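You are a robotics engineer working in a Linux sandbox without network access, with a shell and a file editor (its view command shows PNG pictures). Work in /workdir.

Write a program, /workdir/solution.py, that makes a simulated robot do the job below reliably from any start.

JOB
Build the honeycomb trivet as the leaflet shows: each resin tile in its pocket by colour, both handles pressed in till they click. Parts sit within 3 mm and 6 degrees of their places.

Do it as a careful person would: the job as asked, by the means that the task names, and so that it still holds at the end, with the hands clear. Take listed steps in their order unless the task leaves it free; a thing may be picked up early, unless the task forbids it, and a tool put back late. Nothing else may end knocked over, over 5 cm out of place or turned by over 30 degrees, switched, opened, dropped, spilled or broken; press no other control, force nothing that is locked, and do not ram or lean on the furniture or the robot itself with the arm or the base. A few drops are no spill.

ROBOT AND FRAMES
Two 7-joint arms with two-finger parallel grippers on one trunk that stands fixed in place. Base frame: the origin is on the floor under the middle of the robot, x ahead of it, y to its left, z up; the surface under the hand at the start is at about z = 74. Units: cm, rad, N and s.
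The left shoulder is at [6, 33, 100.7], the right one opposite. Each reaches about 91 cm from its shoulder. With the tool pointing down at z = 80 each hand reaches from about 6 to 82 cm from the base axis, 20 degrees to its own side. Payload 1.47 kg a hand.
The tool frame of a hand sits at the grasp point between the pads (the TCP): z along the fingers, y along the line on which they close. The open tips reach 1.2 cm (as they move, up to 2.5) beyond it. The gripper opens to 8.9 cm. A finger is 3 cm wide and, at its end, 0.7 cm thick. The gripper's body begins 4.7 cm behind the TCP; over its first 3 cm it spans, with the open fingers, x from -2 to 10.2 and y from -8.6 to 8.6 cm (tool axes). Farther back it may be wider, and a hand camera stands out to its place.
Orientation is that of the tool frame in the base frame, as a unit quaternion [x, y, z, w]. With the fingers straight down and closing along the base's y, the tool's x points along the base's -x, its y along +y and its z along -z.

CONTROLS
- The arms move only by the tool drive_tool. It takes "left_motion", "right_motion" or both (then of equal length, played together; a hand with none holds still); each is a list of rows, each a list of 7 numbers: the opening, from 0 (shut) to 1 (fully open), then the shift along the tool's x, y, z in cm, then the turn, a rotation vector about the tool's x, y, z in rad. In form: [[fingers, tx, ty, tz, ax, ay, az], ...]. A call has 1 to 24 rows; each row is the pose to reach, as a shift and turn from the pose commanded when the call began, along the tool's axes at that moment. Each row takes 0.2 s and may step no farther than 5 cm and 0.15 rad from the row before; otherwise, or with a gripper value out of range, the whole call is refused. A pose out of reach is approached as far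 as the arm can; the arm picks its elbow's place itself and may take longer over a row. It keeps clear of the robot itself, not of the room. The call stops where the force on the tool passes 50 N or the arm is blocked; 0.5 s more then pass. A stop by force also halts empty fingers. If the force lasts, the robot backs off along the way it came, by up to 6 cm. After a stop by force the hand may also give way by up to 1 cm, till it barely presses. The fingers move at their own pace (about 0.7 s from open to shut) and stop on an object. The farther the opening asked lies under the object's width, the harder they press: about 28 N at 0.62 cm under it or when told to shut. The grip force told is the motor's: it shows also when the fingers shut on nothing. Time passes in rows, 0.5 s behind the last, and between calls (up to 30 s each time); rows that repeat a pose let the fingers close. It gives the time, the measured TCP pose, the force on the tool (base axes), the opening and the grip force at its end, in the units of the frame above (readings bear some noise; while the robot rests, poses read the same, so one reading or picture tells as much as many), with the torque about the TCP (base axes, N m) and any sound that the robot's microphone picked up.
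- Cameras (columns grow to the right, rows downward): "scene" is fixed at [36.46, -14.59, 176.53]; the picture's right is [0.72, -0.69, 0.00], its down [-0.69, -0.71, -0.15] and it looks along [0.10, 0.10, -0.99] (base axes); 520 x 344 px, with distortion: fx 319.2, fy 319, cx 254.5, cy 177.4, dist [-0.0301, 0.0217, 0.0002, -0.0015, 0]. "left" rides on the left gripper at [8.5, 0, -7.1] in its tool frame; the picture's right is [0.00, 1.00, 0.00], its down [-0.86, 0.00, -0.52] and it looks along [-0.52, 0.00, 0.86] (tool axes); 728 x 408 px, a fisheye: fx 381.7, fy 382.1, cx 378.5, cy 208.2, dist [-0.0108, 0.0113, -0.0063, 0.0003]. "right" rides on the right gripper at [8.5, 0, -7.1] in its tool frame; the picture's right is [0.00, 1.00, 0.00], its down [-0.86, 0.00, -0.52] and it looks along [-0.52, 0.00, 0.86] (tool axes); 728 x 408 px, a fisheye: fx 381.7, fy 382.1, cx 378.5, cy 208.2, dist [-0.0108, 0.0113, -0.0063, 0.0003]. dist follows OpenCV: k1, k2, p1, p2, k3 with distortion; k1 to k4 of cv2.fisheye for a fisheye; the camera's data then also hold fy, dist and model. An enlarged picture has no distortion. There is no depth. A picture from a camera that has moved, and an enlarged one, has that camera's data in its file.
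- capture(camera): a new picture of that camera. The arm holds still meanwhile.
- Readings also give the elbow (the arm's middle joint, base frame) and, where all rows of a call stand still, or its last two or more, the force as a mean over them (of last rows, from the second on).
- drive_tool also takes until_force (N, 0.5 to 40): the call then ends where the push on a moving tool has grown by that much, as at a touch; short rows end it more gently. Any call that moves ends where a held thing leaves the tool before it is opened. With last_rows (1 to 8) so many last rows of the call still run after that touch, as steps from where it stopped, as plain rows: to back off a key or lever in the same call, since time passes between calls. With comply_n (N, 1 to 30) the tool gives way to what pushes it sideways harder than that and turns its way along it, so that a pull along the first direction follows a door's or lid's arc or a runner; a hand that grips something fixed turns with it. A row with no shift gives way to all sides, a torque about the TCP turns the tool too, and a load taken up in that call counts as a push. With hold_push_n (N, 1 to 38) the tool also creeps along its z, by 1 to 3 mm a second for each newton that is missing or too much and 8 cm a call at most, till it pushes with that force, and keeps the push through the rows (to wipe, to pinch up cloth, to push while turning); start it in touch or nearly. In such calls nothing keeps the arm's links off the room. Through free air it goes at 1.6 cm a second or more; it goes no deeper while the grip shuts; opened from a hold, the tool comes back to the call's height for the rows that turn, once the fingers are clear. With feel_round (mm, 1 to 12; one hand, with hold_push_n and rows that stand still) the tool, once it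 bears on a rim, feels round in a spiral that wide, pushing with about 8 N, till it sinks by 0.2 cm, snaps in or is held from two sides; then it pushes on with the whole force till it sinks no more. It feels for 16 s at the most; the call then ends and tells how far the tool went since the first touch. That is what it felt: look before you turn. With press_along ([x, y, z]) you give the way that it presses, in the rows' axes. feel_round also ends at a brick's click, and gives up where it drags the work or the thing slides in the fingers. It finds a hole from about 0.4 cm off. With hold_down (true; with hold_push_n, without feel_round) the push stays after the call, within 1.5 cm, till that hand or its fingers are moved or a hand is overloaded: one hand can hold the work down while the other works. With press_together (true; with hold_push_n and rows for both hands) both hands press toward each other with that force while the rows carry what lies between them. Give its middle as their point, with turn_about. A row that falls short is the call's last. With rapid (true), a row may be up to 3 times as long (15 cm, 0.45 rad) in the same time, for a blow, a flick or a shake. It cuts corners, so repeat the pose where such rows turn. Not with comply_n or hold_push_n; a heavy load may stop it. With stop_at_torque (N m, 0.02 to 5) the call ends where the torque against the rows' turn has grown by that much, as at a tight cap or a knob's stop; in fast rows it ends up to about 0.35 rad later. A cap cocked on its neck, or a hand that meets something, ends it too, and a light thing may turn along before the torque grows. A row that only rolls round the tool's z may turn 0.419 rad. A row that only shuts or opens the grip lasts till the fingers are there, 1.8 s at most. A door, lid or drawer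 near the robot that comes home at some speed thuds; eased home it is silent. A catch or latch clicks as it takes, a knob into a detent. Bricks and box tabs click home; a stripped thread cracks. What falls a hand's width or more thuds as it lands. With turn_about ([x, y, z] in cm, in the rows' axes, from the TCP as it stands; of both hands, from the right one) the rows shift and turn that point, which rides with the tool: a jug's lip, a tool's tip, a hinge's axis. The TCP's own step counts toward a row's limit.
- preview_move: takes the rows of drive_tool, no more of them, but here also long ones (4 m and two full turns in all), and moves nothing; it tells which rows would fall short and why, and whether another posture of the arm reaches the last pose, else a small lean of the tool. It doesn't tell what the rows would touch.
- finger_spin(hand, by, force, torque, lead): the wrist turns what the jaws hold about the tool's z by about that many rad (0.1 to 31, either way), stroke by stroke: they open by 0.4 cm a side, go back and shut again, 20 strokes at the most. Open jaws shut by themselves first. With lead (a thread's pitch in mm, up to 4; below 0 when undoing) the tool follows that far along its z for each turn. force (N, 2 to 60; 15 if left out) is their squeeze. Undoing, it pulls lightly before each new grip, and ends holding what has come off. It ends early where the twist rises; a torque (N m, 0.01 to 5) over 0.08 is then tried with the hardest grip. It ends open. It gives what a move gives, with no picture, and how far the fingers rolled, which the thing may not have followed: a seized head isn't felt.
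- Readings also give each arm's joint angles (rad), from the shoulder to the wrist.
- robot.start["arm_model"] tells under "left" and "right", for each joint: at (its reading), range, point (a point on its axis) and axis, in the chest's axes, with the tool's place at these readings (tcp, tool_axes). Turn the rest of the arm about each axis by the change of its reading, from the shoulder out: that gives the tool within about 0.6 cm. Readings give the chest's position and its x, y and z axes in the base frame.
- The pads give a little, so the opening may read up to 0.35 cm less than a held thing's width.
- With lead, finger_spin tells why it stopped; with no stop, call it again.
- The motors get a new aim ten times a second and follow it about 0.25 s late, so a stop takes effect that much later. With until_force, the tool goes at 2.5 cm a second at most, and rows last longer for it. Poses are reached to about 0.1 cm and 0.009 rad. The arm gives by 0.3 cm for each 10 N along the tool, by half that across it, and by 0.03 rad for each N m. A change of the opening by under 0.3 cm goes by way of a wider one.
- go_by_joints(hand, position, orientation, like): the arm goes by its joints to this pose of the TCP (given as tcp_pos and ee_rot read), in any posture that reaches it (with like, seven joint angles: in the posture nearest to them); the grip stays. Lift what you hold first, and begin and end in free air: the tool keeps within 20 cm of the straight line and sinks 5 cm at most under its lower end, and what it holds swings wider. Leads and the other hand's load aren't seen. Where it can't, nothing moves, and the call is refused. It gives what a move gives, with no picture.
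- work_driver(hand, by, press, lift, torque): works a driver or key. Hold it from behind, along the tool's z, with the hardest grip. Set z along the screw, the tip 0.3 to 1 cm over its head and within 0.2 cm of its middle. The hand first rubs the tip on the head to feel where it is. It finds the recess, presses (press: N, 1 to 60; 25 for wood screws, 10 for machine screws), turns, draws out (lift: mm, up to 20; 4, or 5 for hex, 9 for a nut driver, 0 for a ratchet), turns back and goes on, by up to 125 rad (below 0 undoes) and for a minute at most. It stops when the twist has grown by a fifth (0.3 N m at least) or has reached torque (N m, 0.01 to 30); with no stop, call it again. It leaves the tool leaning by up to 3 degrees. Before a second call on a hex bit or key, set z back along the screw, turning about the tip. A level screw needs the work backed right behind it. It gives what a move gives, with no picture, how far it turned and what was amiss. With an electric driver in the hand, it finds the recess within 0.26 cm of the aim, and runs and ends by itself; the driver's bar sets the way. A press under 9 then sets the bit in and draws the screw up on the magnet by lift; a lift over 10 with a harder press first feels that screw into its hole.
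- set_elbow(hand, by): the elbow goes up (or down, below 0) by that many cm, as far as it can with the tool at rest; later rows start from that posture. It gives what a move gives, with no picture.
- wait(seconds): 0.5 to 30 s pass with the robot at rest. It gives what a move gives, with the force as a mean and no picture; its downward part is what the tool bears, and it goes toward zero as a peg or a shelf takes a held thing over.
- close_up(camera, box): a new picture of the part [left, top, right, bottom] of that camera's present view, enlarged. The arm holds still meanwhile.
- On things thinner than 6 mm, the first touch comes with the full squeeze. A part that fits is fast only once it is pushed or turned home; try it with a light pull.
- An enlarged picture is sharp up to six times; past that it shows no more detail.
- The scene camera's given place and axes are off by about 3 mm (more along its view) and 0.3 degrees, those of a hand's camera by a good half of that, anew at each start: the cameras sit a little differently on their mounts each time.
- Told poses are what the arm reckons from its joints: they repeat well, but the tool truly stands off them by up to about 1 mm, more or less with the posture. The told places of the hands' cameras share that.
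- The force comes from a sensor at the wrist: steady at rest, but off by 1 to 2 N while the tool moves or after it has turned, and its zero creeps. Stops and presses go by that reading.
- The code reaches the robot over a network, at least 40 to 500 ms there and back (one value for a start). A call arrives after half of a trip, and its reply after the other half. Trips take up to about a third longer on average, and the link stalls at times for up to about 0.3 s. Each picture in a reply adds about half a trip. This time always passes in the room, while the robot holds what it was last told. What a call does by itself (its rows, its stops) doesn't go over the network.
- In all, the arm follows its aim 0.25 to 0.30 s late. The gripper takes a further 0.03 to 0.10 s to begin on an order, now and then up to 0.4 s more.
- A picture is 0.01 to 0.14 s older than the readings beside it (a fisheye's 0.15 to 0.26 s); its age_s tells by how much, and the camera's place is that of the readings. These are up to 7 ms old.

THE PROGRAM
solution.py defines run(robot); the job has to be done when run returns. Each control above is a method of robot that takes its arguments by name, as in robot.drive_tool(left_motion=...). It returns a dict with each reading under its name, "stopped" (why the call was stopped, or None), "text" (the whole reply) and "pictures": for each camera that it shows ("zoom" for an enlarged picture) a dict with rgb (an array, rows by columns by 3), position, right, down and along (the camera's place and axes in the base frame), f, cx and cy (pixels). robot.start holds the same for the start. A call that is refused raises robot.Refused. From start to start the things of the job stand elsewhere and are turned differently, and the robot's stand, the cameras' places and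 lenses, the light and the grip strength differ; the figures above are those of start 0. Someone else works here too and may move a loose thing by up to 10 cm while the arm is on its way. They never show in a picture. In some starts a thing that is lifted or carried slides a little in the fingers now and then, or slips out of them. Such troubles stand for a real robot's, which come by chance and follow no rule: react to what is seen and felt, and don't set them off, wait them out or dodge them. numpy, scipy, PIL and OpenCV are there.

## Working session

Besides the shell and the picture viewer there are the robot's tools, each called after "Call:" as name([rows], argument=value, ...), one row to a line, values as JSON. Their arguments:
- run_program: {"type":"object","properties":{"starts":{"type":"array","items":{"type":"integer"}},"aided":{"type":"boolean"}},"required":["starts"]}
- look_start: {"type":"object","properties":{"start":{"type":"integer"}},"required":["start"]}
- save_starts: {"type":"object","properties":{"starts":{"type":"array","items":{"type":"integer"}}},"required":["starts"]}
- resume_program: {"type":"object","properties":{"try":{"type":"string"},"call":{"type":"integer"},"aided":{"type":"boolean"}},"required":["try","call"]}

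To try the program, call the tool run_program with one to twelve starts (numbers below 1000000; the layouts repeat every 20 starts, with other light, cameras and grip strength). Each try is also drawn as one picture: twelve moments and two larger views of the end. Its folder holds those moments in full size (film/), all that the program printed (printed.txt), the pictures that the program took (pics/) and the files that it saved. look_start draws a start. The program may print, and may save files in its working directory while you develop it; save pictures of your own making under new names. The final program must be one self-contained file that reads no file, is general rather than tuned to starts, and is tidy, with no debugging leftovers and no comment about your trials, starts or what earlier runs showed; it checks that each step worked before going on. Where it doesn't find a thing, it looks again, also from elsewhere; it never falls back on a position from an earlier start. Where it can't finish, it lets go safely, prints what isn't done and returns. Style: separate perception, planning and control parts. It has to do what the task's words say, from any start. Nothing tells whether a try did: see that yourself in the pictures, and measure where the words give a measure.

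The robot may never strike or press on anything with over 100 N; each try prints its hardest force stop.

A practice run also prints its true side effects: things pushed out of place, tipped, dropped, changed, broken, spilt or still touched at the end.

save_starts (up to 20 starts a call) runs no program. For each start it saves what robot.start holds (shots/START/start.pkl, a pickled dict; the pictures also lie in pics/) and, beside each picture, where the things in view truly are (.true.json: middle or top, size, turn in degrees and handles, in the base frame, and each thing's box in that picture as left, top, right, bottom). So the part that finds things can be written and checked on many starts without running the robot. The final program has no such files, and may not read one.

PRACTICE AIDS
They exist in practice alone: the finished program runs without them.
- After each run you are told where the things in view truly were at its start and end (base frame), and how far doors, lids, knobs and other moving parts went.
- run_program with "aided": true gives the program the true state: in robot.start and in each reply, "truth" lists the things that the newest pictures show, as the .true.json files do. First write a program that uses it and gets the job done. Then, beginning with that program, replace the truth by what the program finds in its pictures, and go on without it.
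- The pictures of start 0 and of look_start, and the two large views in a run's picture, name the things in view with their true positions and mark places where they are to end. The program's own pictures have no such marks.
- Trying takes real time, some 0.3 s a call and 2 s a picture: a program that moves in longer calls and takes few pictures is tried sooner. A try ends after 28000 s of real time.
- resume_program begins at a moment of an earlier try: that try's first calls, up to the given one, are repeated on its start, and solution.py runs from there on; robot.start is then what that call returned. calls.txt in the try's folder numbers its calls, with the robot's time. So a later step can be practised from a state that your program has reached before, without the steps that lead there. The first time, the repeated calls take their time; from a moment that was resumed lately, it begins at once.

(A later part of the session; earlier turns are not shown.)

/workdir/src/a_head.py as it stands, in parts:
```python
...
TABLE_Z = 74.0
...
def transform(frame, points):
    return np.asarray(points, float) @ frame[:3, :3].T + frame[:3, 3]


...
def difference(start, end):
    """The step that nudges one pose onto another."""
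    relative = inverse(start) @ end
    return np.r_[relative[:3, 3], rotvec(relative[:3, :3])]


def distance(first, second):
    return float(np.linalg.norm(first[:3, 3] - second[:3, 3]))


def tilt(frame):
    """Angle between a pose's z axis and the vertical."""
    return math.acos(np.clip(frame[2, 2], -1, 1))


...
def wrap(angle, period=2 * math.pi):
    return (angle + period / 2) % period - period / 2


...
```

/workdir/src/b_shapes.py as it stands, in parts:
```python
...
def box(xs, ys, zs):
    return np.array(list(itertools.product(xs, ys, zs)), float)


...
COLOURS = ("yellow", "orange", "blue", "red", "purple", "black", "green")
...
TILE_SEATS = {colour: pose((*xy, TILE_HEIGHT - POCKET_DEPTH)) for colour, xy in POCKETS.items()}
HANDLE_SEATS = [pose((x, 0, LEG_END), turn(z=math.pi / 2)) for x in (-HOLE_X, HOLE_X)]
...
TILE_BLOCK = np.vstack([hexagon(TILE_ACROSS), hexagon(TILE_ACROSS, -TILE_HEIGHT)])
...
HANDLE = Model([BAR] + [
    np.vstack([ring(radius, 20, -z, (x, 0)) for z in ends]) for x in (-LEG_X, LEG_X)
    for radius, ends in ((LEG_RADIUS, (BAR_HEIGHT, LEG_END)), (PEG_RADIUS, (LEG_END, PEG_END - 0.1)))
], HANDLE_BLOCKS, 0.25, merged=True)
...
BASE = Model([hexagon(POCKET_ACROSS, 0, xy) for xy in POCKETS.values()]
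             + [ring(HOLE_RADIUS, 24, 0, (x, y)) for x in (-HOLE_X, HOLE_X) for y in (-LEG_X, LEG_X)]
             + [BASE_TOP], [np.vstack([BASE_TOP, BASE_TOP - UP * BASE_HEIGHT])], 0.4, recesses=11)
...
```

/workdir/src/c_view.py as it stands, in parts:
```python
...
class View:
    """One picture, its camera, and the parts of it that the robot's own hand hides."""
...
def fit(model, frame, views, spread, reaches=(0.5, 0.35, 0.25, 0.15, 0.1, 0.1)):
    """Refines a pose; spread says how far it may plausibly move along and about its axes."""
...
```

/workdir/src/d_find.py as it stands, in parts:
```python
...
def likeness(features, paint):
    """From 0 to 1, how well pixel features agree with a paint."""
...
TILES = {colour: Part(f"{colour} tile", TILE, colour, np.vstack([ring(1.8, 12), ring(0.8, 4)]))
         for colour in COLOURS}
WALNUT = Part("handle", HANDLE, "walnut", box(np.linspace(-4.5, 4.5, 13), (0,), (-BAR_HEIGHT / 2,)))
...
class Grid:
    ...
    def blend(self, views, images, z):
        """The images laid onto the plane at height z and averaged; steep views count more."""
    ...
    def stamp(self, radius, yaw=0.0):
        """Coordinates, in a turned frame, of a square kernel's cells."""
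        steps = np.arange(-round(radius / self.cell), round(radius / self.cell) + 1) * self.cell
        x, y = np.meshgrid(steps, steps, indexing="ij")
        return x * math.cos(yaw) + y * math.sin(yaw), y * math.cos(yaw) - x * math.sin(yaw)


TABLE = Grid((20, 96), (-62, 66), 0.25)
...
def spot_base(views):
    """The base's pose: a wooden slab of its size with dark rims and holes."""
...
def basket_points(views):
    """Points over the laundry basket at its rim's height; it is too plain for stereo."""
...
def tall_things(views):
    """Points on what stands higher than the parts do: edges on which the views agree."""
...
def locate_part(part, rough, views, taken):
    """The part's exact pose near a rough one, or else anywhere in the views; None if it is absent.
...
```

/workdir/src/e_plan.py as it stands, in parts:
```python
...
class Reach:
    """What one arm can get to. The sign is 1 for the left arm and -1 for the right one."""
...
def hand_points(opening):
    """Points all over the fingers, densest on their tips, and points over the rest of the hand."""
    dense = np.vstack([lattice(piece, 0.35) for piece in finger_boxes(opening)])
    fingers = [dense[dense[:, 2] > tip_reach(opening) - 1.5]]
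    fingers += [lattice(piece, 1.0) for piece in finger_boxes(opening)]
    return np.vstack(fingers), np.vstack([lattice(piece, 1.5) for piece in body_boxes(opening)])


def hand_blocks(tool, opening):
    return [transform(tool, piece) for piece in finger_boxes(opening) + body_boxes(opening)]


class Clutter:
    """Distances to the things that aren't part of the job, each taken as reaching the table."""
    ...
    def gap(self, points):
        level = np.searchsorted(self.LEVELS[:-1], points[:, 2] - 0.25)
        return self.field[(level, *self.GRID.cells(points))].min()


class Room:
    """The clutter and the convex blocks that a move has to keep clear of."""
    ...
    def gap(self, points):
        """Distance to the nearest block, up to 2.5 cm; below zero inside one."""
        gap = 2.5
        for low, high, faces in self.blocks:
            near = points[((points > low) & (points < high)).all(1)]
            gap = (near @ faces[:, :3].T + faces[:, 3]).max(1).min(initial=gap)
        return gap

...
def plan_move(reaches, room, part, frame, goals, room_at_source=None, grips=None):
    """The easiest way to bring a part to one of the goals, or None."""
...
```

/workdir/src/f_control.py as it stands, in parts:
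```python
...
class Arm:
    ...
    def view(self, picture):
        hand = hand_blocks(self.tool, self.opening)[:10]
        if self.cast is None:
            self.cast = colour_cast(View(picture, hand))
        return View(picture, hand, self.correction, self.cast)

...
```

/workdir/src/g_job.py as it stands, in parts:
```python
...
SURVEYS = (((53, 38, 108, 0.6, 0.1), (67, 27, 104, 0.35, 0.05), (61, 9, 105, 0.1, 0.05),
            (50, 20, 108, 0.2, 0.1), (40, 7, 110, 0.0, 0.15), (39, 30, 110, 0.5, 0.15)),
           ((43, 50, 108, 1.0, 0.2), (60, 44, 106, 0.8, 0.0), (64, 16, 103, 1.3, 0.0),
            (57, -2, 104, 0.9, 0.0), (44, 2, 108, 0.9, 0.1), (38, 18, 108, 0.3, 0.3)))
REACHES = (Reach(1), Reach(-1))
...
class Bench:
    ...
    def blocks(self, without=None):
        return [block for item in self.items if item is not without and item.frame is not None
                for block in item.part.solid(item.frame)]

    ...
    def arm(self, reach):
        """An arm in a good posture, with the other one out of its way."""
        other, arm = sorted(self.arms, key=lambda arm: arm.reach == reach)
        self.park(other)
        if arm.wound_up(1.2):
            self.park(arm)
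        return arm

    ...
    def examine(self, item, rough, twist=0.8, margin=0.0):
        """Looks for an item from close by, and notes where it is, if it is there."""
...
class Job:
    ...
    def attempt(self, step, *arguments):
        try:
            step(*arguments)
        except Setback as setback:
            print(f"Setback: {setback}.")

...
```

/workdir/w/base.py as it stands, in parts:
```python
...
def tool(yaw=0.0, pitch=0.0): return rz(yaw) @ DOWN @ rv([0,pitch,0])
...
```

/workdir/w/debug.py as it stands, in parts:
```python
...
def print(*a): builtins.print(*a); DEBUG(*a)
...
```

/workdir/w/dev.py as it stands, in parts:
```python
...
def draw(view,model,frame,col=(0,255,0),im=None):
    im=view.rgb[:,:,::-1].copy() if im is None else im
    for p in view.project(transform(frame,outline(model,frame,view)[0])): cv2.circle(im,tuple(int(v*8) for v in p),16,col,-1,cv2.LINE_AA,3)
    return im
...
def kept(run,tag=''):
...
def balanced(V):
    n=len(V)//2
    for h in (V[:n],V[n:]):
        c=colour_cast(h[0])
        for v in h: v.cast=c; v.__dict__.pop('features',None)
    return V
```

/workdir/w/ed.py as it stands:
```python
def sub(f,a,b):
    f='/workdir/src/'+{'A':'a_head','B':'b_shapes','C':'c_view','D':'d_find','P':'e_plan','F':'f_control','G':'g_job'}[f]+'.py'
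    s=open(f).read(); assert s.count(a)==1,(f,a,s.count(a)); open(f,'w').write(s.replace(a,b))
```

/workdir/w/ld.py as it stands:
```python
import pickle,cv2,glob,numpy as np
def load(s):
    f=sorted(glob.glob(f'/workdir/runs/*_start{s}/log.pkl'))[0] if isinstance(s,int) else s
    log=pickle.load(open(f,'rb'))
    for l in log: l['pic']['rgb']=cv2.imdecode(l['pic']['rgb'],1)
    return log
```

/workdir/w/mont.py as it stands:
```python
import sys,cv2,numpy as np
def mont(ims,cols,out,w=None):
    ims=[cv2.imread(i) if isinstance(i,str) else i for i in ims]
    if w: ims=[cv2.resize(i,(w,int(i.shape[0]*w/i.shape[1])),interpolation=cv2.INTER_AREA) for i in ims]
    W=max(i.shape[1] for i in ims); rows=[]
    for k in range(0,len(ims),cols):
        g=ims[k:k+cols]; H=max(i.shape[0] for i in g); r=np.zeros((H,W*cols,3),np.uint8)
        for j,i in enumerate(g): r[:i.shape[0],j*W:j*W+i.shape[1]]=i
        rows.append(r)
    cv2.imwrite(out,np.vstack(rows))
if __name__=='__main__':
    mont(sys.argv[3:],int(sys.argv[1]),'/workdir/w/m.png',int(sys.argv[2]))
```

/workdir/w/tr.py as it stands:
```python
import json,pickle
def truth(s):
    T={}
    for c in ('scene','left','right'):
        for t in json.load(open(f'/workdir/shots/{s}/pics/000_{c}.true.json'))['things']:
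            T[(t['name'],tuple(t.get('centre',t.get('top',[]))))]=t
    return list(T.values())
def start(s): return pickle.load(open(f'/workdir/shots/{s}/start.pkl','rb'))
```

View /workdir/w/m.png

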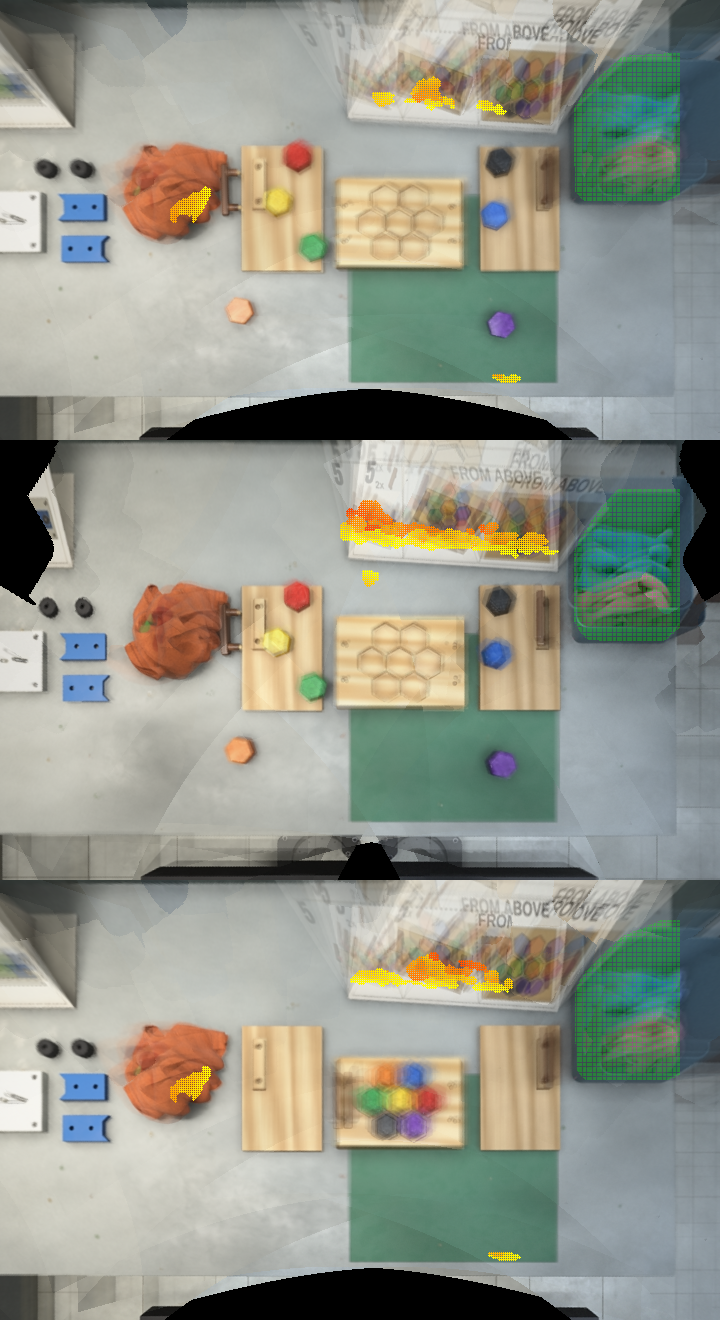

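```bash
cd /workdir/runs/018_start502; sed -n '395,420p' calls.txt | cut -c1-160; ls pics | tail -42 | grep png | tr '\n' ' '; cd /workdir/w; python - <<'EOF'
from dev import *
k=[k for k in kept('018_start502','pre') if k['file'].startswith('k041')][0]
v=k['views'][0]; print(v.frame, k['frame'])
cv2.imwrite('m.png',v.rgb[...,::-1])
EOF
```

```text
395 629.1 s close_up
396 630.5 s drive_tool
397 632.5 s drive_tool
398 633.9 s drive_tool
399 635.5 s drive_tool
400 637.1 s drive_tool
401 642.5 s drive_tool
402 645.5 s drive_tool
403 647.5 s drive_tool
404 648.6 s wait
405 648.7 s close_up
406 648.8 s capture
407 650.1 s drive_tool
408 651.3 s drive_tool
409 653.7 s drive_tool
410 654.9 s drive_tool
411 656.5 s drive_tool
412 661.7 s drive_tool
413 662.9 s wait
414 662.9 s close_up
415 664.8 s drive_tool
416 665.9 s wait
417 666.0 s close_up
418 671.7 s drive_tool
419 673.5 s drive_tool
420 674.6 s wait
482_left.png 485_left.png 488_left.png 492_left.png 495_left.png 498_left.png 502_right.png 505_right.png 508_right.png 511_right.png 514_right.png 517_right.png 521_zoom.png 524_zoom.png 527_zoom.png 530_zoom.png 533_zoom.png 540_zoom.png 541_right.png 550_zoom.png 553_zoom.png [[  0.001  -0.994   0.112  68.7  ]
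 [ -1.     -0.001   0.002 -34.61 ]
 [ -0.002  -0.112  -0.994  95.555]
 [  0.      0.      0.      1.   ]] [[ -1.      0.004   0.     66.955]
 [ -0.004  -1.      0.    -34.64 ]
 [  0.      0.      1.     78.977]
 [  0.      0.      0.      1.   ]]
```

View /workdir/w/m.png

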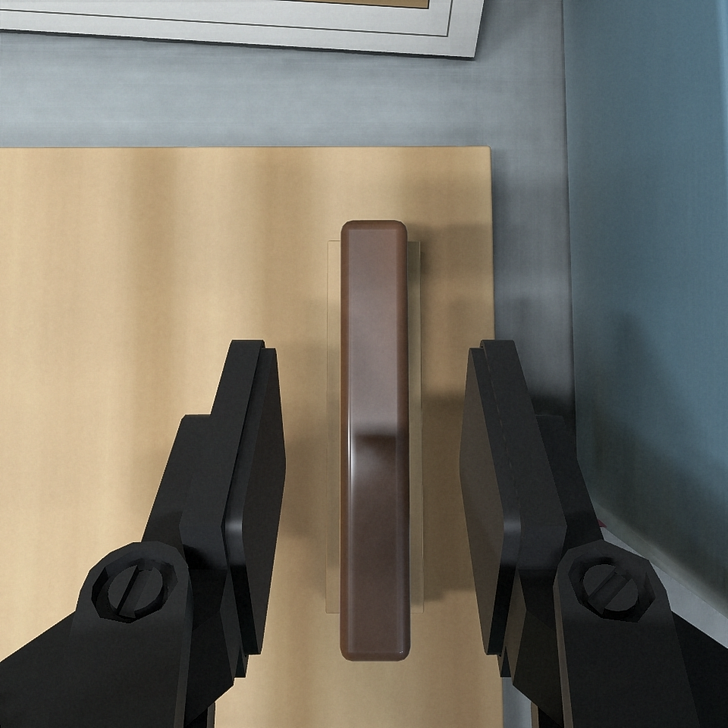

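```bash
cd /workdir/w; cat tr.py; python - <<'EOF'
import json,glob
for f in sorted(glob.glob('/workdir/shots/*/pics/*.true.json'))[:200]:
    d=json.load(open(f))
    for t in (d if isinstance(d,list) else d.get('things',d)):
        if 'basket' in str(t): print(f,str(t)[:300]); break
EOF
ls /workdir/runs | tr '\n' ' '
```

```text
import json,pickle
def truth(s):
    T={}
    for c in ('scene','left','right'):
        for t in json.load(open(f'/workdir/shots/{s}/pics/000_{c}.true.json'))['things']:
            T[(t['name'],tuple(t.get('centre',t.get('top',[]))))]=t
    return list(T.values())
def start(s): return pickle.load(open(f'/workdir/shots/{s}/start.pkl','rb'))
/workdir/shots/12/pics/000_left.true.json {'name': 'laundry basket', 'centre': [69.0, -40.5, 79.0], 'size': [20.0, 21.0, 10.0], 'yaw': -90.0, 'tilt': 0, 'foot_top_z': [74.0, 84.0], 'box': [-51, 208, 67, 362]}
/workdir/shots/12/pics/000_right.true.json {'name': 'laundry basket', 'centre': [69.0, -40.5, 79.0], 'size': [20.0, 21.0, 10.0], 'yaw': -90.0, 'tilt': 0, 'foot_top_z': [74.0, 84.0], 'box': [57, 221, 260, 398]}
/workdir/shots/12/pics/000_scene.true.json {'name': 'laundry basket', 'centre': [69.0, -40.5, 79.0], 'size': [20.0, 21.0, 10.0], 'yaw': -90.0, 'tilt': 0, 'foot_top_z': [74.0, 84.0], 'box': [409, 240, 523, 357]}
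002_start3 003_start1 004_start22 004_start26 004_start27 004_start31 004_start33 004_start37 005_start43 005_start45 005_start52 005_start53 005_start54 006_start0 006_start4 007_start0 008_start4 009_start19 009_start4 010_start4 011_start4 012_start12 012_start19 012_start7 013_start102 013_start105 013_start106 013_start107 013_start111 013_start113 013_start116 013_start118 014_start200 014_start201 014_start203 014_start204 014_start208 014_start209 014_start210 014_start212 014_start214 014_start215 014_start217 014_start219 015_start215 016_start204 016_start215 016_start305 016_start308 016_start311 016_start313 016_start314 016_start316 017_start400 017_start401 017_start403 017_start406 017_start409 017_start410 017_start417 017_start418 018_start502 018_start506 018_start507 018_start510 018_start511 018_start512 018_start513 018_start518 
```

```bash
cd /workdir/w; cat > t31.py <<'EOF'
from dev import *
import os
for r in sys.argv[1:]:
    r=os.path.basename(r)
    f=sorted(glob.glob(f'/workdir/runs/{r}/k000_survey.pkl'))
    if not f: continue
    k=pickle.load(open(f[0],'rb')); V=[]
    for d in k['views']:
        v=View.__new__(View); v.__dict__.update(d); v.rgb=cv2.imdecode(v.rgb,1); v.hidden=cv2.imdecode(v.hidden,0)>0; v.cast=d.get('cast',(0,0)); V.append(v)
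    views=balanced(V)
    seen = TABLE.blend(views, [likeness(view.features, "laundry") for view in views], TABLE_Z)
    radius = np.hypot(*TABLE.stamp(4))
    area = cv2.morphologyEx((seen > 0.7).astype(np.uint8), cv2.MORPH_CLOSE,(radius < 1.0).astype(np.uint8))
    area = cv2.morphologyEx(ndimage.binary_fill_holes(area).astype(np.uint8), cv2.MORPH_OPEN,(radius < 3.5).astype(np.uint8))
    o=[]
    for c in cv2.findContours(area, cv2.RETR_EXTERNAL, cv2.CHAIN_APPROX_SIMPLE)[0]:
        R=cv2.minAreaRect(c); P=cv2.boxPoints(R)[:,::-1]*TABLE.cell+TABLE.origin
        p=P[(P[:,0]-P[:,1]).argmin()]; o.append('%s err %s ang %.0f size %s'%(p.round(1),wrap(p-(58.5,-35.5),5).round(1),wrap(R[2],90),(np.array(R[1])/4).round()))
    print(r,*o,flush=True)
EOF
(OMP_NUM_THREADS=1 python t31.py ../runs/01[46]* > a.out 2>&1 &) ; OMP_NUM_THREADS=1 python t31.py ../runs/01[378]* > b.out 2>&1; sleep 3; cat a.out b.out
```

```text
014_start200 [ 64.  -41.2] err [ 0.5 -0.8] ang 0 size [30. 21.]
014_start201 [ 89.2 -57.8] err [ 0.8 -2.2] ang 0 size [6. 4.] [ 59.  -36.3] err [ 0.5 -0.8] ang 0 size [26. 28.]
014_start203 [ 64.2 -41.5] err [ 0.8 -1. ] ang 0 size [31. 20.]
014_start204 [ 58.8 -41. ] err [ 0.2 -0.5] ang 0 size [28. 21.]
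014_start208 [ 59.  -41.5] err [ 0.5 -1. ] ang 0 size [20. 28.]
014_start209 [ 64.  -36.8] err [ 0.5 -1.3] ang 0 size [25. 32.]
014_start210 [ 91.2 -57.5] err [-2.2 -2. ] ang 0 size [4. 4.] [ 58.8 -35.8] err [ 0.2 -0.2] ang 0 size [28. 26.]
014_start212 [ 92.  -53.5] err [-1.5  2. ] ang 0 size [4. 8.] [ 59.  -31.5] err [ 0.5 -1. ] ang 0 size [29. 29.]
014_start214 [ 89.5 -48. ] err [ 1.  -2.5] ang 0 size [ 6. 10.] [ 58.8 -26.5] err [ 0.2 -1. ] ang 0 size [30. 27.]
014_start215 [ 90.8 -49. ] err [2.2 1.5] ang 0 size [5. 8.] [ 58.8 -26.2] err [ 0.2 -0.8] ang 0 size [30. 27.]
014_start217 [ 58.7 -41. ] err [ 0.2 -0.5] ang 0 size [21. 28.]
014_start219 [ 90.8 -53. ] err [ 2.2 -2.5] ang 0 size [5. 8.] [ 59.  -31.5] err [ 0.5 -1. ] ang 0 size [29. 28.]
016_start204 [ 58.7 -41.3] err [ 0.2 -0.8] ang 0 size [21. 28.]
016_start215 [ 90.8 -49. ] err [2.2 1.5] ang 0 size [5. 8.] [ 58.8 -26.2] err [ 0.2 -0.8] ang 0 size [30. 27.]
016_start305 [ 68.8 -41.2] err [ 0.2 -0.8] ang 0 size [27. 21.]
016_start308 [ 58.8 -41. ] err [ 0.2 -0.5] ang 0 size [28. 21.]
016_start311 [ 58.8 -41.2] err [ 0.2 -0.8] ang 0 size [28. 21.]
016_start313 [ 63.8 -35.8] err [ 0.2 -0.2] ang 0 size [32. 26.]
016_start314 [ 89.2 -47.2] err [ 0.8 -1.8] ang 0 size [ 6. 10.] [ 59.  -25.8] err [ 0.5 -0.2] ang 0 size [29. 27.]
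016_start316 [ 69.  -36.5] err [ 0.5 -1. ] ang 0 size [27. 26.]
013_start102 [ 64.  -41.5] err [ 0.5 -1. ] ang 0 size [20. 31.]
013_start105 [ 69.  -41.8] err [ 0.5 -1.3] ang 0 size [20. 27.]
013_start106 [ 68.8 -41. ] err [ 0.2 -0.5] ang 0 size [27. 21.]
013_start107 [ 89.2 -57.8] err [ 0.8 -2.2] ang 0 size [6. 4.] [ 59.  -36.2] err [ 0.5 -0.8] ang 0 size [28. 26.]
013_start111 [ 59.2 -41.3] err [ 0.7 -0.8] ang 0 size [21. 28.]
013_start113 [ 63.8 -36.2] err [ 0.2 -0.8] ang 0 size [32. 26.]
013_start116 [ 69.2 -36.5] err [ 0.8 -1. ] ang 0 size [26. 26.]
013_start118 [ 69. -31.] err [ 0.5 -0.5] ang 0 size [27. 29.]
017_start400 [ 64.  -41.3] err [ 0.5 -0.8] ang 0 size [21. 30.]
017_start401 [ 89.5 -58.2] err [1.  2.2] ang 0 size [6. 4.] [ 59.  -36.5] err [ 0.5 -1. ] ang 0 size [25. 28.]
017_start403 [ 64.  -41.5] err [ 0.5 -1. ] ang 0 size [31. 20.]
017_start406 [ 68.8 -41.2] err [ 0.2 -0.8] ang 0 size [27. 21.]
017_start409 [ 63.8 -36. ] err [ 0.2 -0.5] ang 0 size [32. 26.]
017_start410 [ 59.  -36.2] err [ 0.5 -0.8] ang 0 size [28. 26.]
017_start417 [ 59.  -41.5] err [ 0.5 -1. ] ang 0 size [28. 20.]
017_start418 [ 68.5 -31.2] err [ 0.  -0.8] ang 0 size [27. 28.]
018_start502 [ 63.8 -41. ] err [ 0.2 -0.5] ang 0 size [30. 21.]
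018_start506 [ 69.2 -41.5] err [ 0.8 -1. ] ang 0 size [26. 20.]
018_start507 [ 90.  -57.2] err [ 1.5 -1.8] ang 0 size [6. 5.] [ 58.8 -35.8] err [ 0.2 -0.2] ang 0 size [28. 26.]
018_start510 [ 90.8 -57.5] err [ 2.2 -2. ] ang 0 size [5. 4.] [ 58.5 -36. ] err [ 0.  -0.5] ang 0 size [28. 26.]
018_start511 [ 58.8 -41.2] err [ 0.2 -0.8] ang 0 size [28. 21.]
018_start512 [ 90.8 -53. ] err [ 2.2 -2.5] ang 0 size [5. 9.] [ 58.8 -31.5] err [ 0.2 -1. ] ang 0 size [29. 29.]
018_start513 [ 63.8 -36.2] err [ 0.2 -0.8] ang 0 size [32. 26.]
018_start518 [ 68.8 -31.5] err [ 0.2 -1. ] ang 0 size [27. 29.]
```

```bash
cd /workdir/w; cat > x1.py <<'EOF'
from ed import sub
sub('D','''        cv2.fillConvexPoly(area, cv2.convexHull(contour), 1)
''','''        middle, sides, angle = cv2.minAreaRect(contour)
        corners = cv2.boxPoints((middle, [side + 1.2 / TABLE.cell for side in sides], angle))
        cv2.fillConvexPoly(area, corners.round().astype(np.int32), 1)
''')
EOF
python x1.py
cat > t32.py <<'EOF'
from dev import *
import os
for r in sys.argv[1:]:
    r=os.path.basename(r)
    if not glob.glob(f'/workdir/runs/{r}/k*_check.pkl'): continue
    V=balanced(kept(r,'survey')[0]['views']); bp=basket_points(V); cl=Clutter(np.vstack([bp,tall_things(V)]))
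    p=bp[(bp[:,0]-bp[:,1]).argmin(),:2]; p=p-wrap(p-(58.5,-35.5),5)
    true=Room(cl,[box((p[0],p[0]+21),(p[1]-20,p[1]),(74,84))])
    base=pickle.load(open(sorted(glob.glob(f'/workdir/runs/{r}/k*_check.pkl'))[0],'rb'))['base']
    E=[pickle.load(open(f,'rb')) for f in sorted(glob.glob(f'/workdir/runs/{r}/k0[01]*_exam.pkl'))[:11]]
    for k in E:
        if k['frame'] is None or k['frame'][1,3]>p[1]+13 or k['frame'][0,3]<p[0]-8: continue
        part=WALNUT if k['part']=='handle' else TILES[k['part'].split()[0]]
        done=[c for c in COLOURS if not part.is_tile or COLOURS.index(c)<COLOURS.index(part.paint)]
        room=Room(cl,[transform(base,BASE.blocks[0])]+[transform(base@TILE_SEATS[c],TILE_BLOCK) for c in done])
        seat=TILE_SEATS[part.paint] if part.is_tile else min(HANDLE_SEATS,key=lambda s:distance(base@s,k['frame']))
        m=plan_move(REACHES,room,part,k['frame'],[base@seat])
        if not m: print(r,k['part'],None); continue
        T=m.source@m.grip.tool; pts=transform(T,np.vstack(hand_points(round(m.grip.width+m.grip.slack,1))))
        print(r,k['part'],(k['frame'][:2,3]-p).round(1),'lean %.2f slack %.1f cost %.2f truegap %.2f cl %.2f'%(math.pi-tilt(T),m.grip.slack,m.cost,true.gap(pts),cl.gap(pts)),m.grip.tool[:3,3].round(1),flush=True)
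EOF
(OMP_NUM_THREADS=1 timeout 560 python t32.py ../runs/01[46]* > a.out 2>&1 &) ; OMP_NUM_THREADS=1 timeout 560 python t32.py ../runs/018* > b.out 2>&1; while pgrep -f t32.py >/dev/null; do sleep 3; done; cat a.out b.out
```

```text
014_start200 handle [3.4 6.6] lean 0.00 slack 1.6 cost 0.72 truegap -0.05 cl 0.50 [0.  0.  1.3]
014_start201 handle [3.3 6.4] lean 0.00 slack 1.6 cost 0.72 truegap -0.20 cl 0.50 [0.  0.  1.3]
014_start203 handle [5.  6.5] lean 0.15 slack 1.6 cost 0.35 truegap 1.09 cl 1.50 [-0.   0.   1.3]
014_start209 blue tile [-2.1 12.8] lean 0.00 slack 1.6 cost 0.31 truegap 2.50 cl 4.03 [0.  0.  1.1]
014_start209 handle [3.7 6.3] lean 0.00 slack 0.9 cost 1.02 truegap -0.08 cl 0.50 [0.  0.  1.6]
014_start210 handle [2.7 9.7] lean 0.02 slack 1.6 cost 0.00 truegap 2.50 cl 2.50 [0.  0.  1.3]
014_start212 handle [3.3 6.4] lean 0.01 slack 1.6 cost 0.72 truegap -0.16 cl 0.50 [0.  0.  1.3]
014_start217 purple tile [-5.8  8.1] lean 0.00 slack 1.6 cost 0.31 truegap 2.50 cl 3.60 [0.  0.  1.1]
014_start217 handle [3.3 6.5] lean 0.00 slack 0.9 cost 1.80 truegap 0.15 cl -0.25 [0.  0.  1.6]
014_start219 handle [3.3 6.4] lean 0.02 slack 0.9 cost 1.02 truegap -0.07 cl 0.50 [0.  0.  1.6]
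016_start204 blue tile [-2.2 12.2] lean 0.00 slack 1.6 cost 0.31 truegap 2.50 cl 4.93 [0.  0.  1.1]
016_start204 handle [3.3 6.6] lean 0.00 slack 1.6 cost 0.72 truegap -0.07 cl 0.50 [0.  0.  1.3]
016_start215 handle [3.4 6.5] lean 0.00 slack 1.6 cost 0.74 truegap -0.16 cl 0.50 [0.  0.  1.3]
016_start305 handle [3.2 6.4] lean 0.00 slack 1.6 cost 0.72 truegap -0.19 cl 0.50 [0.  0.  1.3]
016_start308 handle [3.4 6.5] lean 0.00 slack 0.9 cost 1.80 truegap 0.13 cl -0.25 [0.  0.  1.6]
016_start311 black tile [ 9.8 11.9] lean 0.30 slack 1.6 cost 0.62 truegap 2.50 cl 2.34 [0.  0.  1.5]
016_start311 handle [3.2 6.5] lean 0.00 slack 1.6 cost 0.72 truegap -0.09 cl 0.50 [0.  0.  1.3]
016_start313 handle [3.3 6.6] lean 0.66 slack 1.6 cost 2.90 truegap 1.02 cl 0.50 [3.  0.  0.9]
016_start313 black tile [13.9  4.7] lean 0.59 slack 1.6 cost 2.37 truegap 1.11 cl 0.50 [0.  0.5 1.6]
016_start314 handle [3.7 7.4] lean 0.00 slack 0.9 cost 1.02 truegap 0.98 cl 0.50 [0.  0.  1.6]
016_start316 handle [3.3 6.5] lean 0.01 slack 1.6 cost 0.72 truegap -0.05 cl 0.50 [0.  0.  1.3]
018_start502 handle [3.5 5.9] lean 0.00 slack 0.9 cost 1.80 truegap -0.11 cl -0.25 [0.  0.  1.6]
018_start506 handle [3.8 6.7] lean 0.66 slack 1.6 cost 2.23 truegap -0.03 cl 0.50 [0.6 0.  0.9]
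018_start507 black tile [ 8.8 11.9] lean 0.00 slack 1.6 cost 0.31 truegap 2.50 cl 3.50 [0.  0.  1.1]
018_start507 handle [3.3 6.6] lean 0.00 slack 0.9 cost 1.80 truegap 0.23 cl -0.25 [0.  0.  1.6]
018_start510 handle [2.8 9.4] lean 0.00 slack 1.6 cost 0.00 truegap 2.50 cl 2.50 [0.  0.  1.3]
018_start511 black tile [ 9.8 11.8] lean 0.29 slack 1.6 cost 0.63 truegap 2.50 cl 2.06 [0.  0.  1.5]
018_start511 handle [3.3 6.4] lean 0.00 slack 1.6 cost 0.72 truegap -0.23 cl 0.50 [0.  0.  1.3]
018_start512 handle [3.3 6.5] lean 0.01 slack 1.6 cost 0.72 truegap -0.15 cl 0.50 [0.  0.  1.3]
018_start513 handle [3.3 6.5] lean 0.54 slack 1.6 cost 1.96 truegap -0.10 cl 0.50 [0.3 0.  1.1]
018_start513 black tile [13.8  4.6] lean 0.58 slack 1.6 cost 1.74 truegap 1.06 cl 1.50 [0.  0.5 1.6]
018_start518 handle [3.5 6.4] lean 0.00 slack 1.6 cost 0.72 truegap -0.22 cl 0.50 [0.  0.  1.3]
```

```bash
cd /workdir/w; cat > x1.py <<'EOF'
from ed import sub
sub('P','''    """The clutter and the convex blocks that a move has to keep clear of."""

    def __init__(self, clutter, blocks):
        self.clutter = clutter
''','''    """What a move has to keep clear of: clutter, convex blocks, and poses where a hand snagged."""

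    def __init__(self, clutter, blocks, snags=()):
        self.clutter, self.snags = clutter, snags
''')
sub('P','''        return (2 * max(0.5 - near, 0) + max(1.5 - far, 0)
''','''        snagged = sum(distance(snag, tool) < 2.2 and snag[:3, 2] @ tool[:3, 2] > 0.965
                      and abs(snag[:3, 1] @ tool[:3, 1]) > 0.95 for snag in self.snags)
        return (2 * max(0.5 - near, 0) + max(1.5 - far, 0) + 3 * snagged
''')
sub('P','''Room(room.clutter, hand))''','''Room(room.clutter, hand, room.snags))''')
sub('G','''        self.snags = []         # blocks where the fingers met something unseen
''','''        self.snags = []         # tool poses that something unseen kept a hand from
''')
sub('G','''self.blocks(without) + base + self.snags)''','''self.blocks(without) + base, self.snags)''')
sub('G','''        self.snags = []
        self.searches += 1''','''        self.searches += 1''')
sub('G','''            self.bench.snags += hand_blocks(arm.tool, arm.opening)[0:4:3]
''','''            self.bench.snags.append(tool)
''')
EOF
python x1.py; cd ../runs/018_start518; ls k0[4-6]*; cd ../../w; python - <<'EOF'
from dev import *
ims=[]
for k in kept('018_start518'):
    n=int(k['file'][1:4])
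    if n>=43 and k.get('part')=='handle' and k['file'][5:8] in('pre','hel'):
        v=k['views'][0]; im=draw(v,HANDLE,k['frame'] if k['frame'] is not None else k['guess']); cv2.putText(im,k['file'],(10,30),0,1,(0,0,255),2); ims.append(cv2.resize(im,(480,480),interpolation=cv2.INTER_AREA))
ims=ims[:6]
while len(ims)<6: ims.append(ims[0]*0)
cv2.imwrite('m.png',np.vstack([np.hstack(ims[:3]),np.hstack(ims[3:6])]))
EOF
```

```text
k040_held.pkl
k041_check.pkl
k042_pre.pkl
k043_check.pkl
k044_exam.pkl
k045_exam.pkl
k046_pre.pkl
k047_exam.pkl
k048_pre.pkl
k049_exam.pkl
k050_exam.pkl
k051_pre.pkl
k052_exam.pkl
k053_pre.pkl
k054_held.pkl
k055_pre.pkl
k056_held.pkl
k057_check.pkl
```

View /workdir/w/m.png

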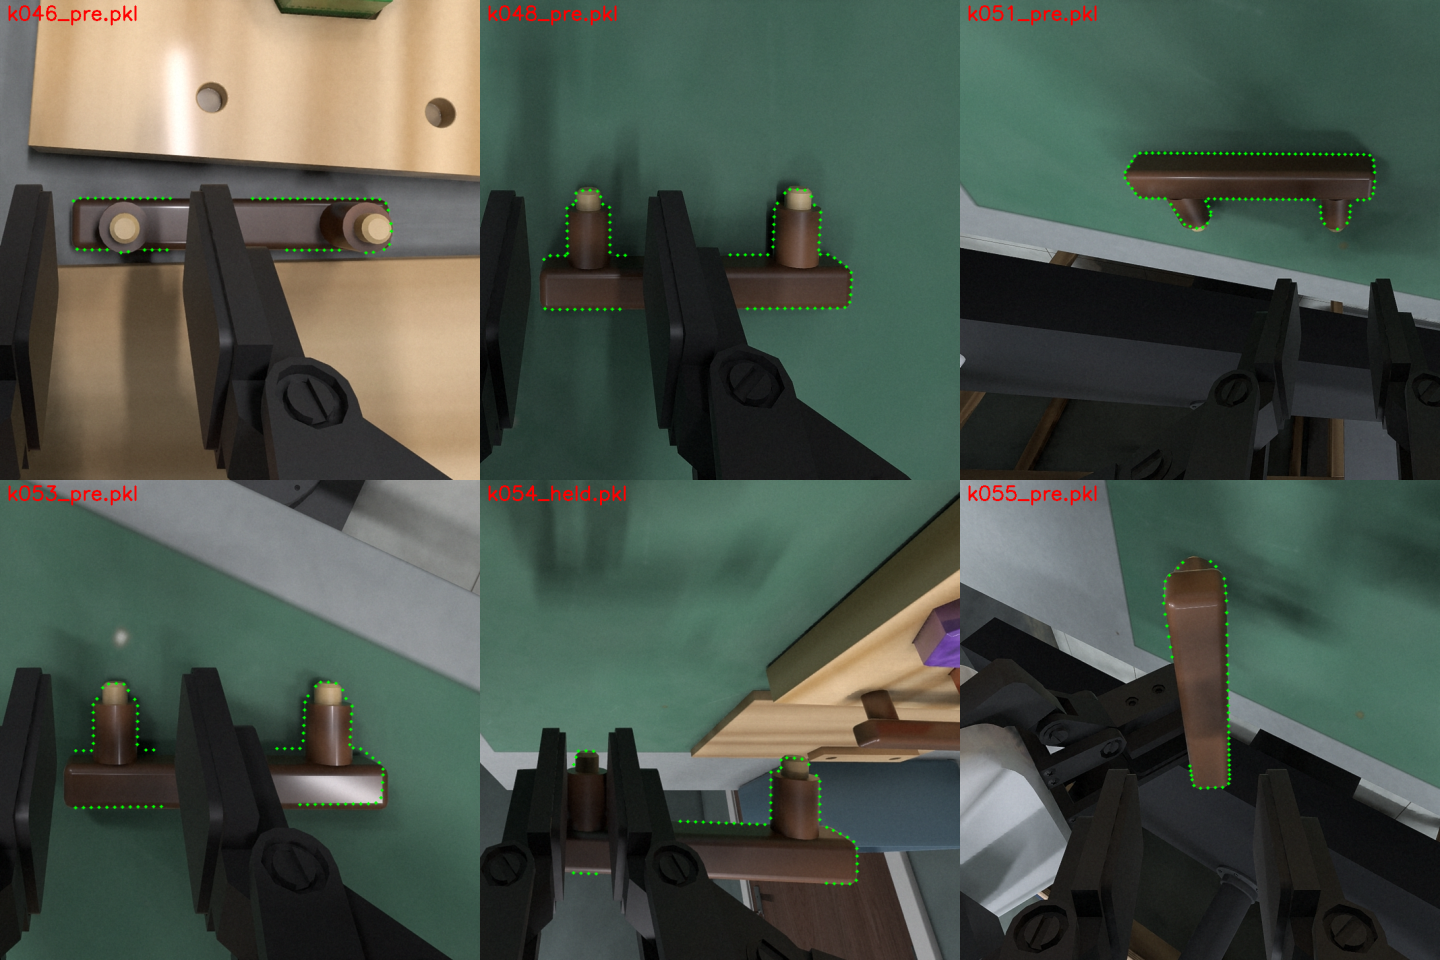

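```bash
cd /workdir/w; cat > x1.py <<'EOF'
from ed import sub
sub('A','''def heading(frame):''','''def skew(frame):
    """Angle between the vertical and that axis of a pose which is nearest to it."""
    return math.acos(min(abs(frame[2, :3]).max(), 1))


def heading(frame):''')
sub('D','''if tilt(frame) < 0.01][:2]:
            yield fit(part.model, frame, views, (1, 1, 1, 1e-3, 1e-3, 0.3))''','''if skew(frame) < 0.01][:2]:
            yield fit(part.model, frame, views, (1, 1, 1, *(1e-3 + 0.3 * abs(frame[2, :3]))))''')
sub('D','''- min(tilt(found.frame), 0.05))''','''- min(skew(found.frame), 0.05))''')
EOF
python x1.py
cat > t33.py <<'EOF'
import dev
from dev import *
log=[]
dev.DEBUG=lambda *a: log.append(a)
for r in sys.argv[1:]:
    for k in kept(r,'exam'):
        o=k['frame']
        if o is not None and tilt(o)<0.1: continue
        if o is None and r.startswith('017_start406'): continue
        part=WALNUT if k['part']=='handle' else TILES[k['part'].split()[0]]
        t=time.time(); f=locate_part(part,k['rough'],k['views'],[]); a=log[-1]
        print(r,k['file'][:4],a[0].split()[0],a[1],a[2].round(2),'tilt %.2f n %d sup %.2f len %d'%a[3:], 'old',None if o is None else '%.2f/%.2f'%(np.linalg.norm(o[:3,3]-a[2]),tilt(o)),'%.0fs'%(time.time()-t),flush=True)
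EOF
(OMP_NUM_THREADS=1 timeout 560 python t33.py 018_start518 018_start502 018_start507 018_start511 018_start512 014_start212 013_start111 012_start12 > a.out 2>&1 &) ; OMP_NUM_THREADS=1 timeout 560 python t33.py 017_start417 017_start401 017_start410 016_start311 013_start102 > b.out 2>&1; while pgrep -f t33.py >/dev/null; do sleep 3; done; cat a.out b.out
```

```text
018_start518 k044 handle True [68.19 18.16 74.46] tilt 3.02 n 112 sup 0.75 len 45 old 0.00/3.02 9s
018_start518 k045 handle True [68.2  18.19 74.09] tilt 3.14 n 112 sup 0.74 len 48 old 0.01/3.13 10s
018_start518 k047 handle True [42.17  0.57 74.9 ] tilt 1.58 n 28 sup 0.91 len 60 old 0.00/1.58 2s
018_start518 k049 handle True [63.56 -6.65 79.92] tilt 0.02 n 160 sup 0.88 len 34 old 24.92/1.62 14s
018_start518 k050 handle True [40.46  1.35 74.86] tilt 1.57 n 28 sup 0.82 len 64 old 0.14/1.51 2s
018_start518 k052 handle True [39.21  0.7  74.55] tilt 1.71 n 160 sup 0.71 len 63 old 0.00/1.71 13s
018_start502 k003 handle True [65.9  29.54 75.09] tilt 1.49 n 28 sup 0.80 len 63 old 0.00/1.49 2s
018_start507 k003 orange True [47.04 33.27 76.49] tilt 0.20 n 19 sup 0.96 len 66 old 0.00/0.20 2s
018_start507 k004 handle True [66.35 21.51 75.72] tilt 1.57 n 28 sup 0.91 len 59 old 0.00/1.57 2s
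018_start507 k006 green True [42.35 18.13 76.49] tilt 0.22 n 19 sup 0.98 len 68 old 0.00/0.22 2s
018_start511 k003 handle True [61.67 29.67 75.1 ] tilt 1.68 n 160 sup 0.77 len 62 old 0.00/1.68 15s
018_start511 k006 green True [43.81 14.93 76.76] tilt 0.31 n 19 sup 0.96 len 68 old 0.00/0.31 2s
018_start512 k003 handle True [61.49 39.73 75.39] tilt 1.47 n 160 sup 0.73 len 63 old 0.00/1.47 15s
014_start212 k003 handle True [61.63 39.62 75.49] tilt 1.40 n 160 sup 0.73 len 64 old 0.04/1.41 14s
013_start111 k003 handle True [61.76 29.64 75.08] tilt 1.67 n 160 sup 0.73 len 62 old 0.09/1.70 13s
013_start111 k006 green True [43.85 14.96 76.73] tilt 0.32 n 19 sup 0.96 len 68 old 0.00/0.32 2s
012_start12 k003 handle True [61.57 39.8  75.22] tilt 1.49 n 160 sup 0.73 len 64 old 0.07/1.47 12s
012_start12 k023 blue True [ 40.76 -14.6   75.95] tilt 0.00 n 19 sup 0.96 len 68 old None 1s
012_start12 k030 blue True [ 40.93 -14.68  76.  ] tilt 0.00 n 19 sup 0.95 len 68 old None 2s
012_start12 k038 blue True [ 40.91 -14.79  75.99] tilt 0.00 n 19 sup 0.94 len 68 old None 2s
012_start12 k056 handle True [38.07  0.01 77.9 ] tilt 0.00 n 28 sup 0.98 len 44 old None 2s
012_start12 k067 handle True [37.87 18.05 77.9 ] tilt 0.00 n 28 sup 0.94 len 45 old None 2s
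012_start12 k077 handle True [ 53.17 -17.93  78.73] tilt 0.00 n 28 sup 0.86 len 45 old None 2s
012_start12 k085 handle True [ 53.11 -17.94  78.71] tilt 0.00 n 28 sup 0.87 len 45 old None 2s
017_start417 k003 orange True [45.95 26.68 76.7 ] tilt 0.32 n 19 sup 0.97 len 65 old 0.00/0.32 2s
017_start417 k006 green True [42.91 13.7  76.52] tilt 0.22 n 19 sup 0.93 len 68 old 0.00/0.22 2s
017_start417 k007 red True [67.9   7.1  76.49] tilt 0.19 n 19 sup 0.94 len 67 old 0.00/0.19 2s
017_start417 k037 handle True [52.12 -4.44 77.09] tilt 2.97 n 112 sup 0.92 len 44 old None 9s
017_start417 k041 handle True [52.09 -4.45 77.07] tilt 2.97 n 28 sup 0.93 len 47 old 0.00/2.97 2s
017_start417 k042 handle True [52.76 -3.65 77.44] tilt 1.57 n 28 sup 0.81 len 60 old 0.02/1.59 2s
017_start417 k049 handle True [62.32 27.56 74.  ] tilt 3.09 n 112 sup 0.93 len 46 old None 10s
017_start417 k053 handle True [62.33 27.51 73.99] tilt 3.13 n 28 sup 0.96 len 46 old 0.00/3.13 2s
017_start417 k054 handle True [62.13 27.9  74.79] tilt 2.00 n 28 sup 0.95 len 59 old 0.00/2.00 2s
017_start417 k056 handle True [56.08 13.47 75.71] tilt 1.58 n 160 sup 0.77 len 56 old None 15s
017_start417 k059 handle True [56.07 13.48 75.73] tilt 1.59 n 160 sup 0.74 len 58 old 0.00/1.59 16s
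017_start417 k061 handle True [57.48 11.4  75.75] tilt 1.57 n 112 sup 0.80 len 52 old None 10s
017_start417 k064 handle True [57.47 11.4  75.72] tilt 1.57 n 28 sup 0.88 len 59 old 0.01/1.58 2s
017_start401 k034 handle True [ 62.75 -33.74  73.89] tilt 3.11 n 112 sup 0.84 len 47 old 6.10/0.25 9s
017_start401 k036 handle True [ 62.73 -33.68  73.93] tilt 3.14 n 112 sup 0.88 len 46 old 0.94/3.11 9s
017_start401 k037 handle True [ 62.76 -33.9   74.69] tilt 2.07 n 160 sup 0.81 len 60 old 0.03/2.03 15s
017_start401 k039 handle True [ 62.78 -34.05  74.75] tilt 1.63 n 28 sup 0.86 len 59 old 0.00/1.63 2s
017_start401 k046 handle True [62.32  1.68 77.13] tilt 2.97 n 160 sup 0.86 len 45 old None 14s
017_start401 k050 handle True [62.39  1.6  77.18] tilt 2.96 n 28 sup 0.97 len 46 old 0.00/2.96 2s
017_start401 k057 handle True [38.21 15.88 74.85] tilt 1.57 n 160 sup 0.74 len 57 old 0.58/1.37 14s
017_start410 k003 orange True [44.1  31.7  76.64] tilt 0.30 n 19 sup 1.00 len 66 old 0.00/0.30 2s
017_start410 k035 handle True [31.26  5.43 76.91] tilt 1.53 n 112 sup 0.93 len 62 old None 9s
017_start410 k039 handle True [31.25  5.41 76.92] tilt 1.53 n 28 sup 0.89 len 61 old 0.00/1.53 2s
017_start410 k042 handle True [31.22  5.43 76.97] tilt 1.53 n 28 sup 0.91 len 62 old 0.00/1.53 2s
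017_start410 k045 handle True [31.21  5.42 76.96] tilt 1.52 n 28 sup 0.91 len 62 old 0.00/1.52 2s
017_start410 k048 handle True [31.23  5.42 76.97] tilt 1.53 n 28 sup 0.89 len 62 old 0.00/1.53 2s
017_start410 k051 handle True [31.26  5.43 76.91] tilt 1.53 n 28 sup 0.92 len 62 old 0.00/1.53 2s
017_start410 k054 handle True [31.23  5.42 76.94] tilt 1.53 n 28 sup 0.91 len 62 old 0.00/1.53 2s
017_start410 k057 handle True [31.2   5.42 76.97] tilt 1.53 n 28 sup 0.90 len 62 old 0.00/1.53 2s
017_start410 k060 handle True [31.22  5.42 76.96] tilt 1.53 n 28 sup 0.92 len 62 old 0.00/1.53 2s
017_start410 k063 handle True [31.25  5.42 76.91] tilt 1.53 n 28 sup 0.92 len 62 old 0.00/1.53 2s
017_start410 k066 handle True [31.24  5.42 76.94] tilt 1.53 n 28 sup 0.91 len 62 old 0.00/1.53 2s
017_start410 k069 handle True [31.23  5.43 76.93] tilt 1.53 n 28 sup 0.91 len 62 old 0.00/1.53 2s
017_start410 k072 handle True [31.25  5.43 76.93] tilt 1.53 n 28 sup 0.92 len 62 old 0.00/1.53 2s
017_start410 k074 handle True [66.81 -5.34 73.98] tilt 3.14 n 160 sup 0.83 len 36 old None 12s
017_start410 k077 handle True [66.79 -5.32 74.07] tilt 3.14 n 28 sup 0.89 len 47 old 0.01/3.14 2s
017_start410 k078 handle True [66.54 -4.01 74.79] tilt 1.57 n 28 sup 0.85 len 62 old 0.00/1.57 2s
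016_start311 k003 handle True [61.61 29.76 75.07] tilt 1.69 n 160 sup 0.77 len 62 old 0.00/1.69 13s
016_start311 k006 green True [43.73 15.03 76.75] tilt 0.32 n 19 sup 0.97 len 68 old 0.00/0.32 1s
013_start102 k003 handle True [65.95 29.54 75.11] tilt 1.48 n 28 sup 0.82 len 63 old 0.01/1.48 2s
```

```bash
cd /workdir/w; cat > x1.py <<'EOF'
from ed import sub
sub('G','''            self.examine(item, rough, margin=5.0)
            if item.frame is not None and distance(item.frame, rough) > 4:
                self.examine(item, item.frame)
''','''            twist = TWISTS[item.tries % 2]
            self.examine(item, rough, twist, margin=5.0)
            if item.frame is not None and distance(item.frame, rough) > 4:
                self.examine(item, item.frame, twist)
''')
sub('G','''zip(SURVEYS, (0.8, 2.0)):''','''zip(SURVEYS, TWISTS):''')
sub('G','''rough, twist=0.8, margin''','''rough, twist=TWISTS[0], margin''')
sub('G','''REACHES = (Reach(1), Reach(-1))
''','''TWISTS = (0.8, 2.0)     # of the hand for a close look, and for another one from a new side
REACHES = (Reach(1), Reach(-1))
''')
sub('G','''        except Setback as setback:
''','''        except (Setback, ArithmeticError, ValueError, cv2.error) as setback:
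''')
EOF
python x1.py; cd ../runs; for r in 013* 014* 016* 018*; do echo -n "$r: "; grep -h Setback $r/printed.txt | sed 's/Setback: //; s/stopped in row [0-9]* ([a-z]* hand): //' | sort | uniq -c | tr -s ' \n' ' '; echo; done; cd ../w; cat > t34.py <<'EOF'
from dev import *
import os
for r in sorted(glob.glob('/workdir/runs/01[3-8]*')):
    r=os.path.basename(r)
    fs=glob.glob(f'/workdir/runs/{r}/k*_survey.pkl')
    if not any(int(os.path.basename(f)[1:4])>16 for f in fs): continue
    c=sorted(glob.glob(f'/workdir/runs/{r}/k*_check.pkl'))
    if not c: continue
    base=pickle.load(open(c[0],'rb'))['base']
    for k in [k for k in kept(r,'survey') if int(k['file'][1:4])>16][:2]:
        f=spot_base(k['views']); print(r,k['file'],difference(base,f)[[0,1,5]],flush=True)
EOF
OMP_NUM_THREADS=2 timeout 500 python t34.py
```

```text
013_start102: 
013_start105:  1 the orange tile isn't where it was. 1 the right hand's move ended early: the held thing left the tool; the commanded pose is now the measured one. 
013_start106: 
013_start107:  1 the left hand's move ended early: the held thing left the tool; the commanded pose is now the measured one. 2 the right hand's move ended early: the held thing left the tool; the commanded pose is now the measured one. 
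013_start111: 
013_start113: 
013_start116: 
013_start118:  1 the left hand's move ended early: the held thing left the tool; the commanded pose is now the measured one. 
014_start200: 
014_start201: 
014_start203:  1 the blue tile isn't where it was. 2 the held thing left the tool. 
014_start204: 
014_start208: 
014_start209:  3 the held thing left the tool. 1 the yellow tile isn't where it was. 
014_start210: 
014_start212: 
014_start214: 
014_start215:  2 the base wasn't found. 88 the right hand fell short. 
014_start217: 
014_start219:  1 the held thing left the tool. 
016_start204:  1 the fingers missed the yellow tile. 1 the held thing left the tool. 
016_start215: 
016_start305: 
016_start308: 
016_start311: 
016_start313:  1 the held thing left the tool. 
016_start314: 
016_start316: 
018_start502:  1 no hand gets at the handle. 1 something is in the way beside the handle. 
018_start506: 
018_start507: 
018_start510: 
018_start511: 
018_start512:  1 the yellow tile isn't where it was. 
018_start513:  1 the yellow tile isn't where it was. 
018_start518:  4 the held thing left the tool. 1 the yellow tile isn't where it was. 
013_start105 k017_survey.pkl [ 0.099 -0.055 -3.14 ]
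013_start105 k032_survey.pkl [ 0.108 -0.066 -3.14 ]
014_start203 k017_survey.pkl [-0.028 -0.009  3.141]
014_start203 k027_survey.pkl [-0.023 -0.005  3.141]
014_start209 k021_survey.pkl [0.111 0.052 0.002]
017_start400 k022_survey.pkl [0.017 0.104 0.001]
017_start400 k044_survey.pkl [-0.002  0.113  0.001]
017_start401 k047_survey.pkl [ 0.072 -0.015  3.138]
017_start403 k050_survey.pkl [ 0.095 -0.194  3.138]
017_start406 k035_survey.pkl [-0.154 -0.09  -0.003]
017_start406 k046_survey.pkl [-0.191 -0.094 -0.001]
017_start409 k017_survey.pkl [0.155 0.034 0.001]
017_start409 k040_survey.pkl [0.124 0.038 0.001]
017_start410 k036_survey.pkl [0.082 0.089 0.001]
017_start410 k040_survey.pkl [0.079 0.095 0.001]
017_start417 k038_survey.pkl [-0.116 -0.037 -0.001]
017_start417 k050_survey.pkl [-0.11  -0.035 -0.001]
017_start418 k102_survey.pkl [-0.008 -0.151  3.138]
017_start418 k106_survey.pkl [ 0.02  -0.161  3.138]
018_start502 k043_survey.pkl [ 0.061 -0.147  3.141]
```

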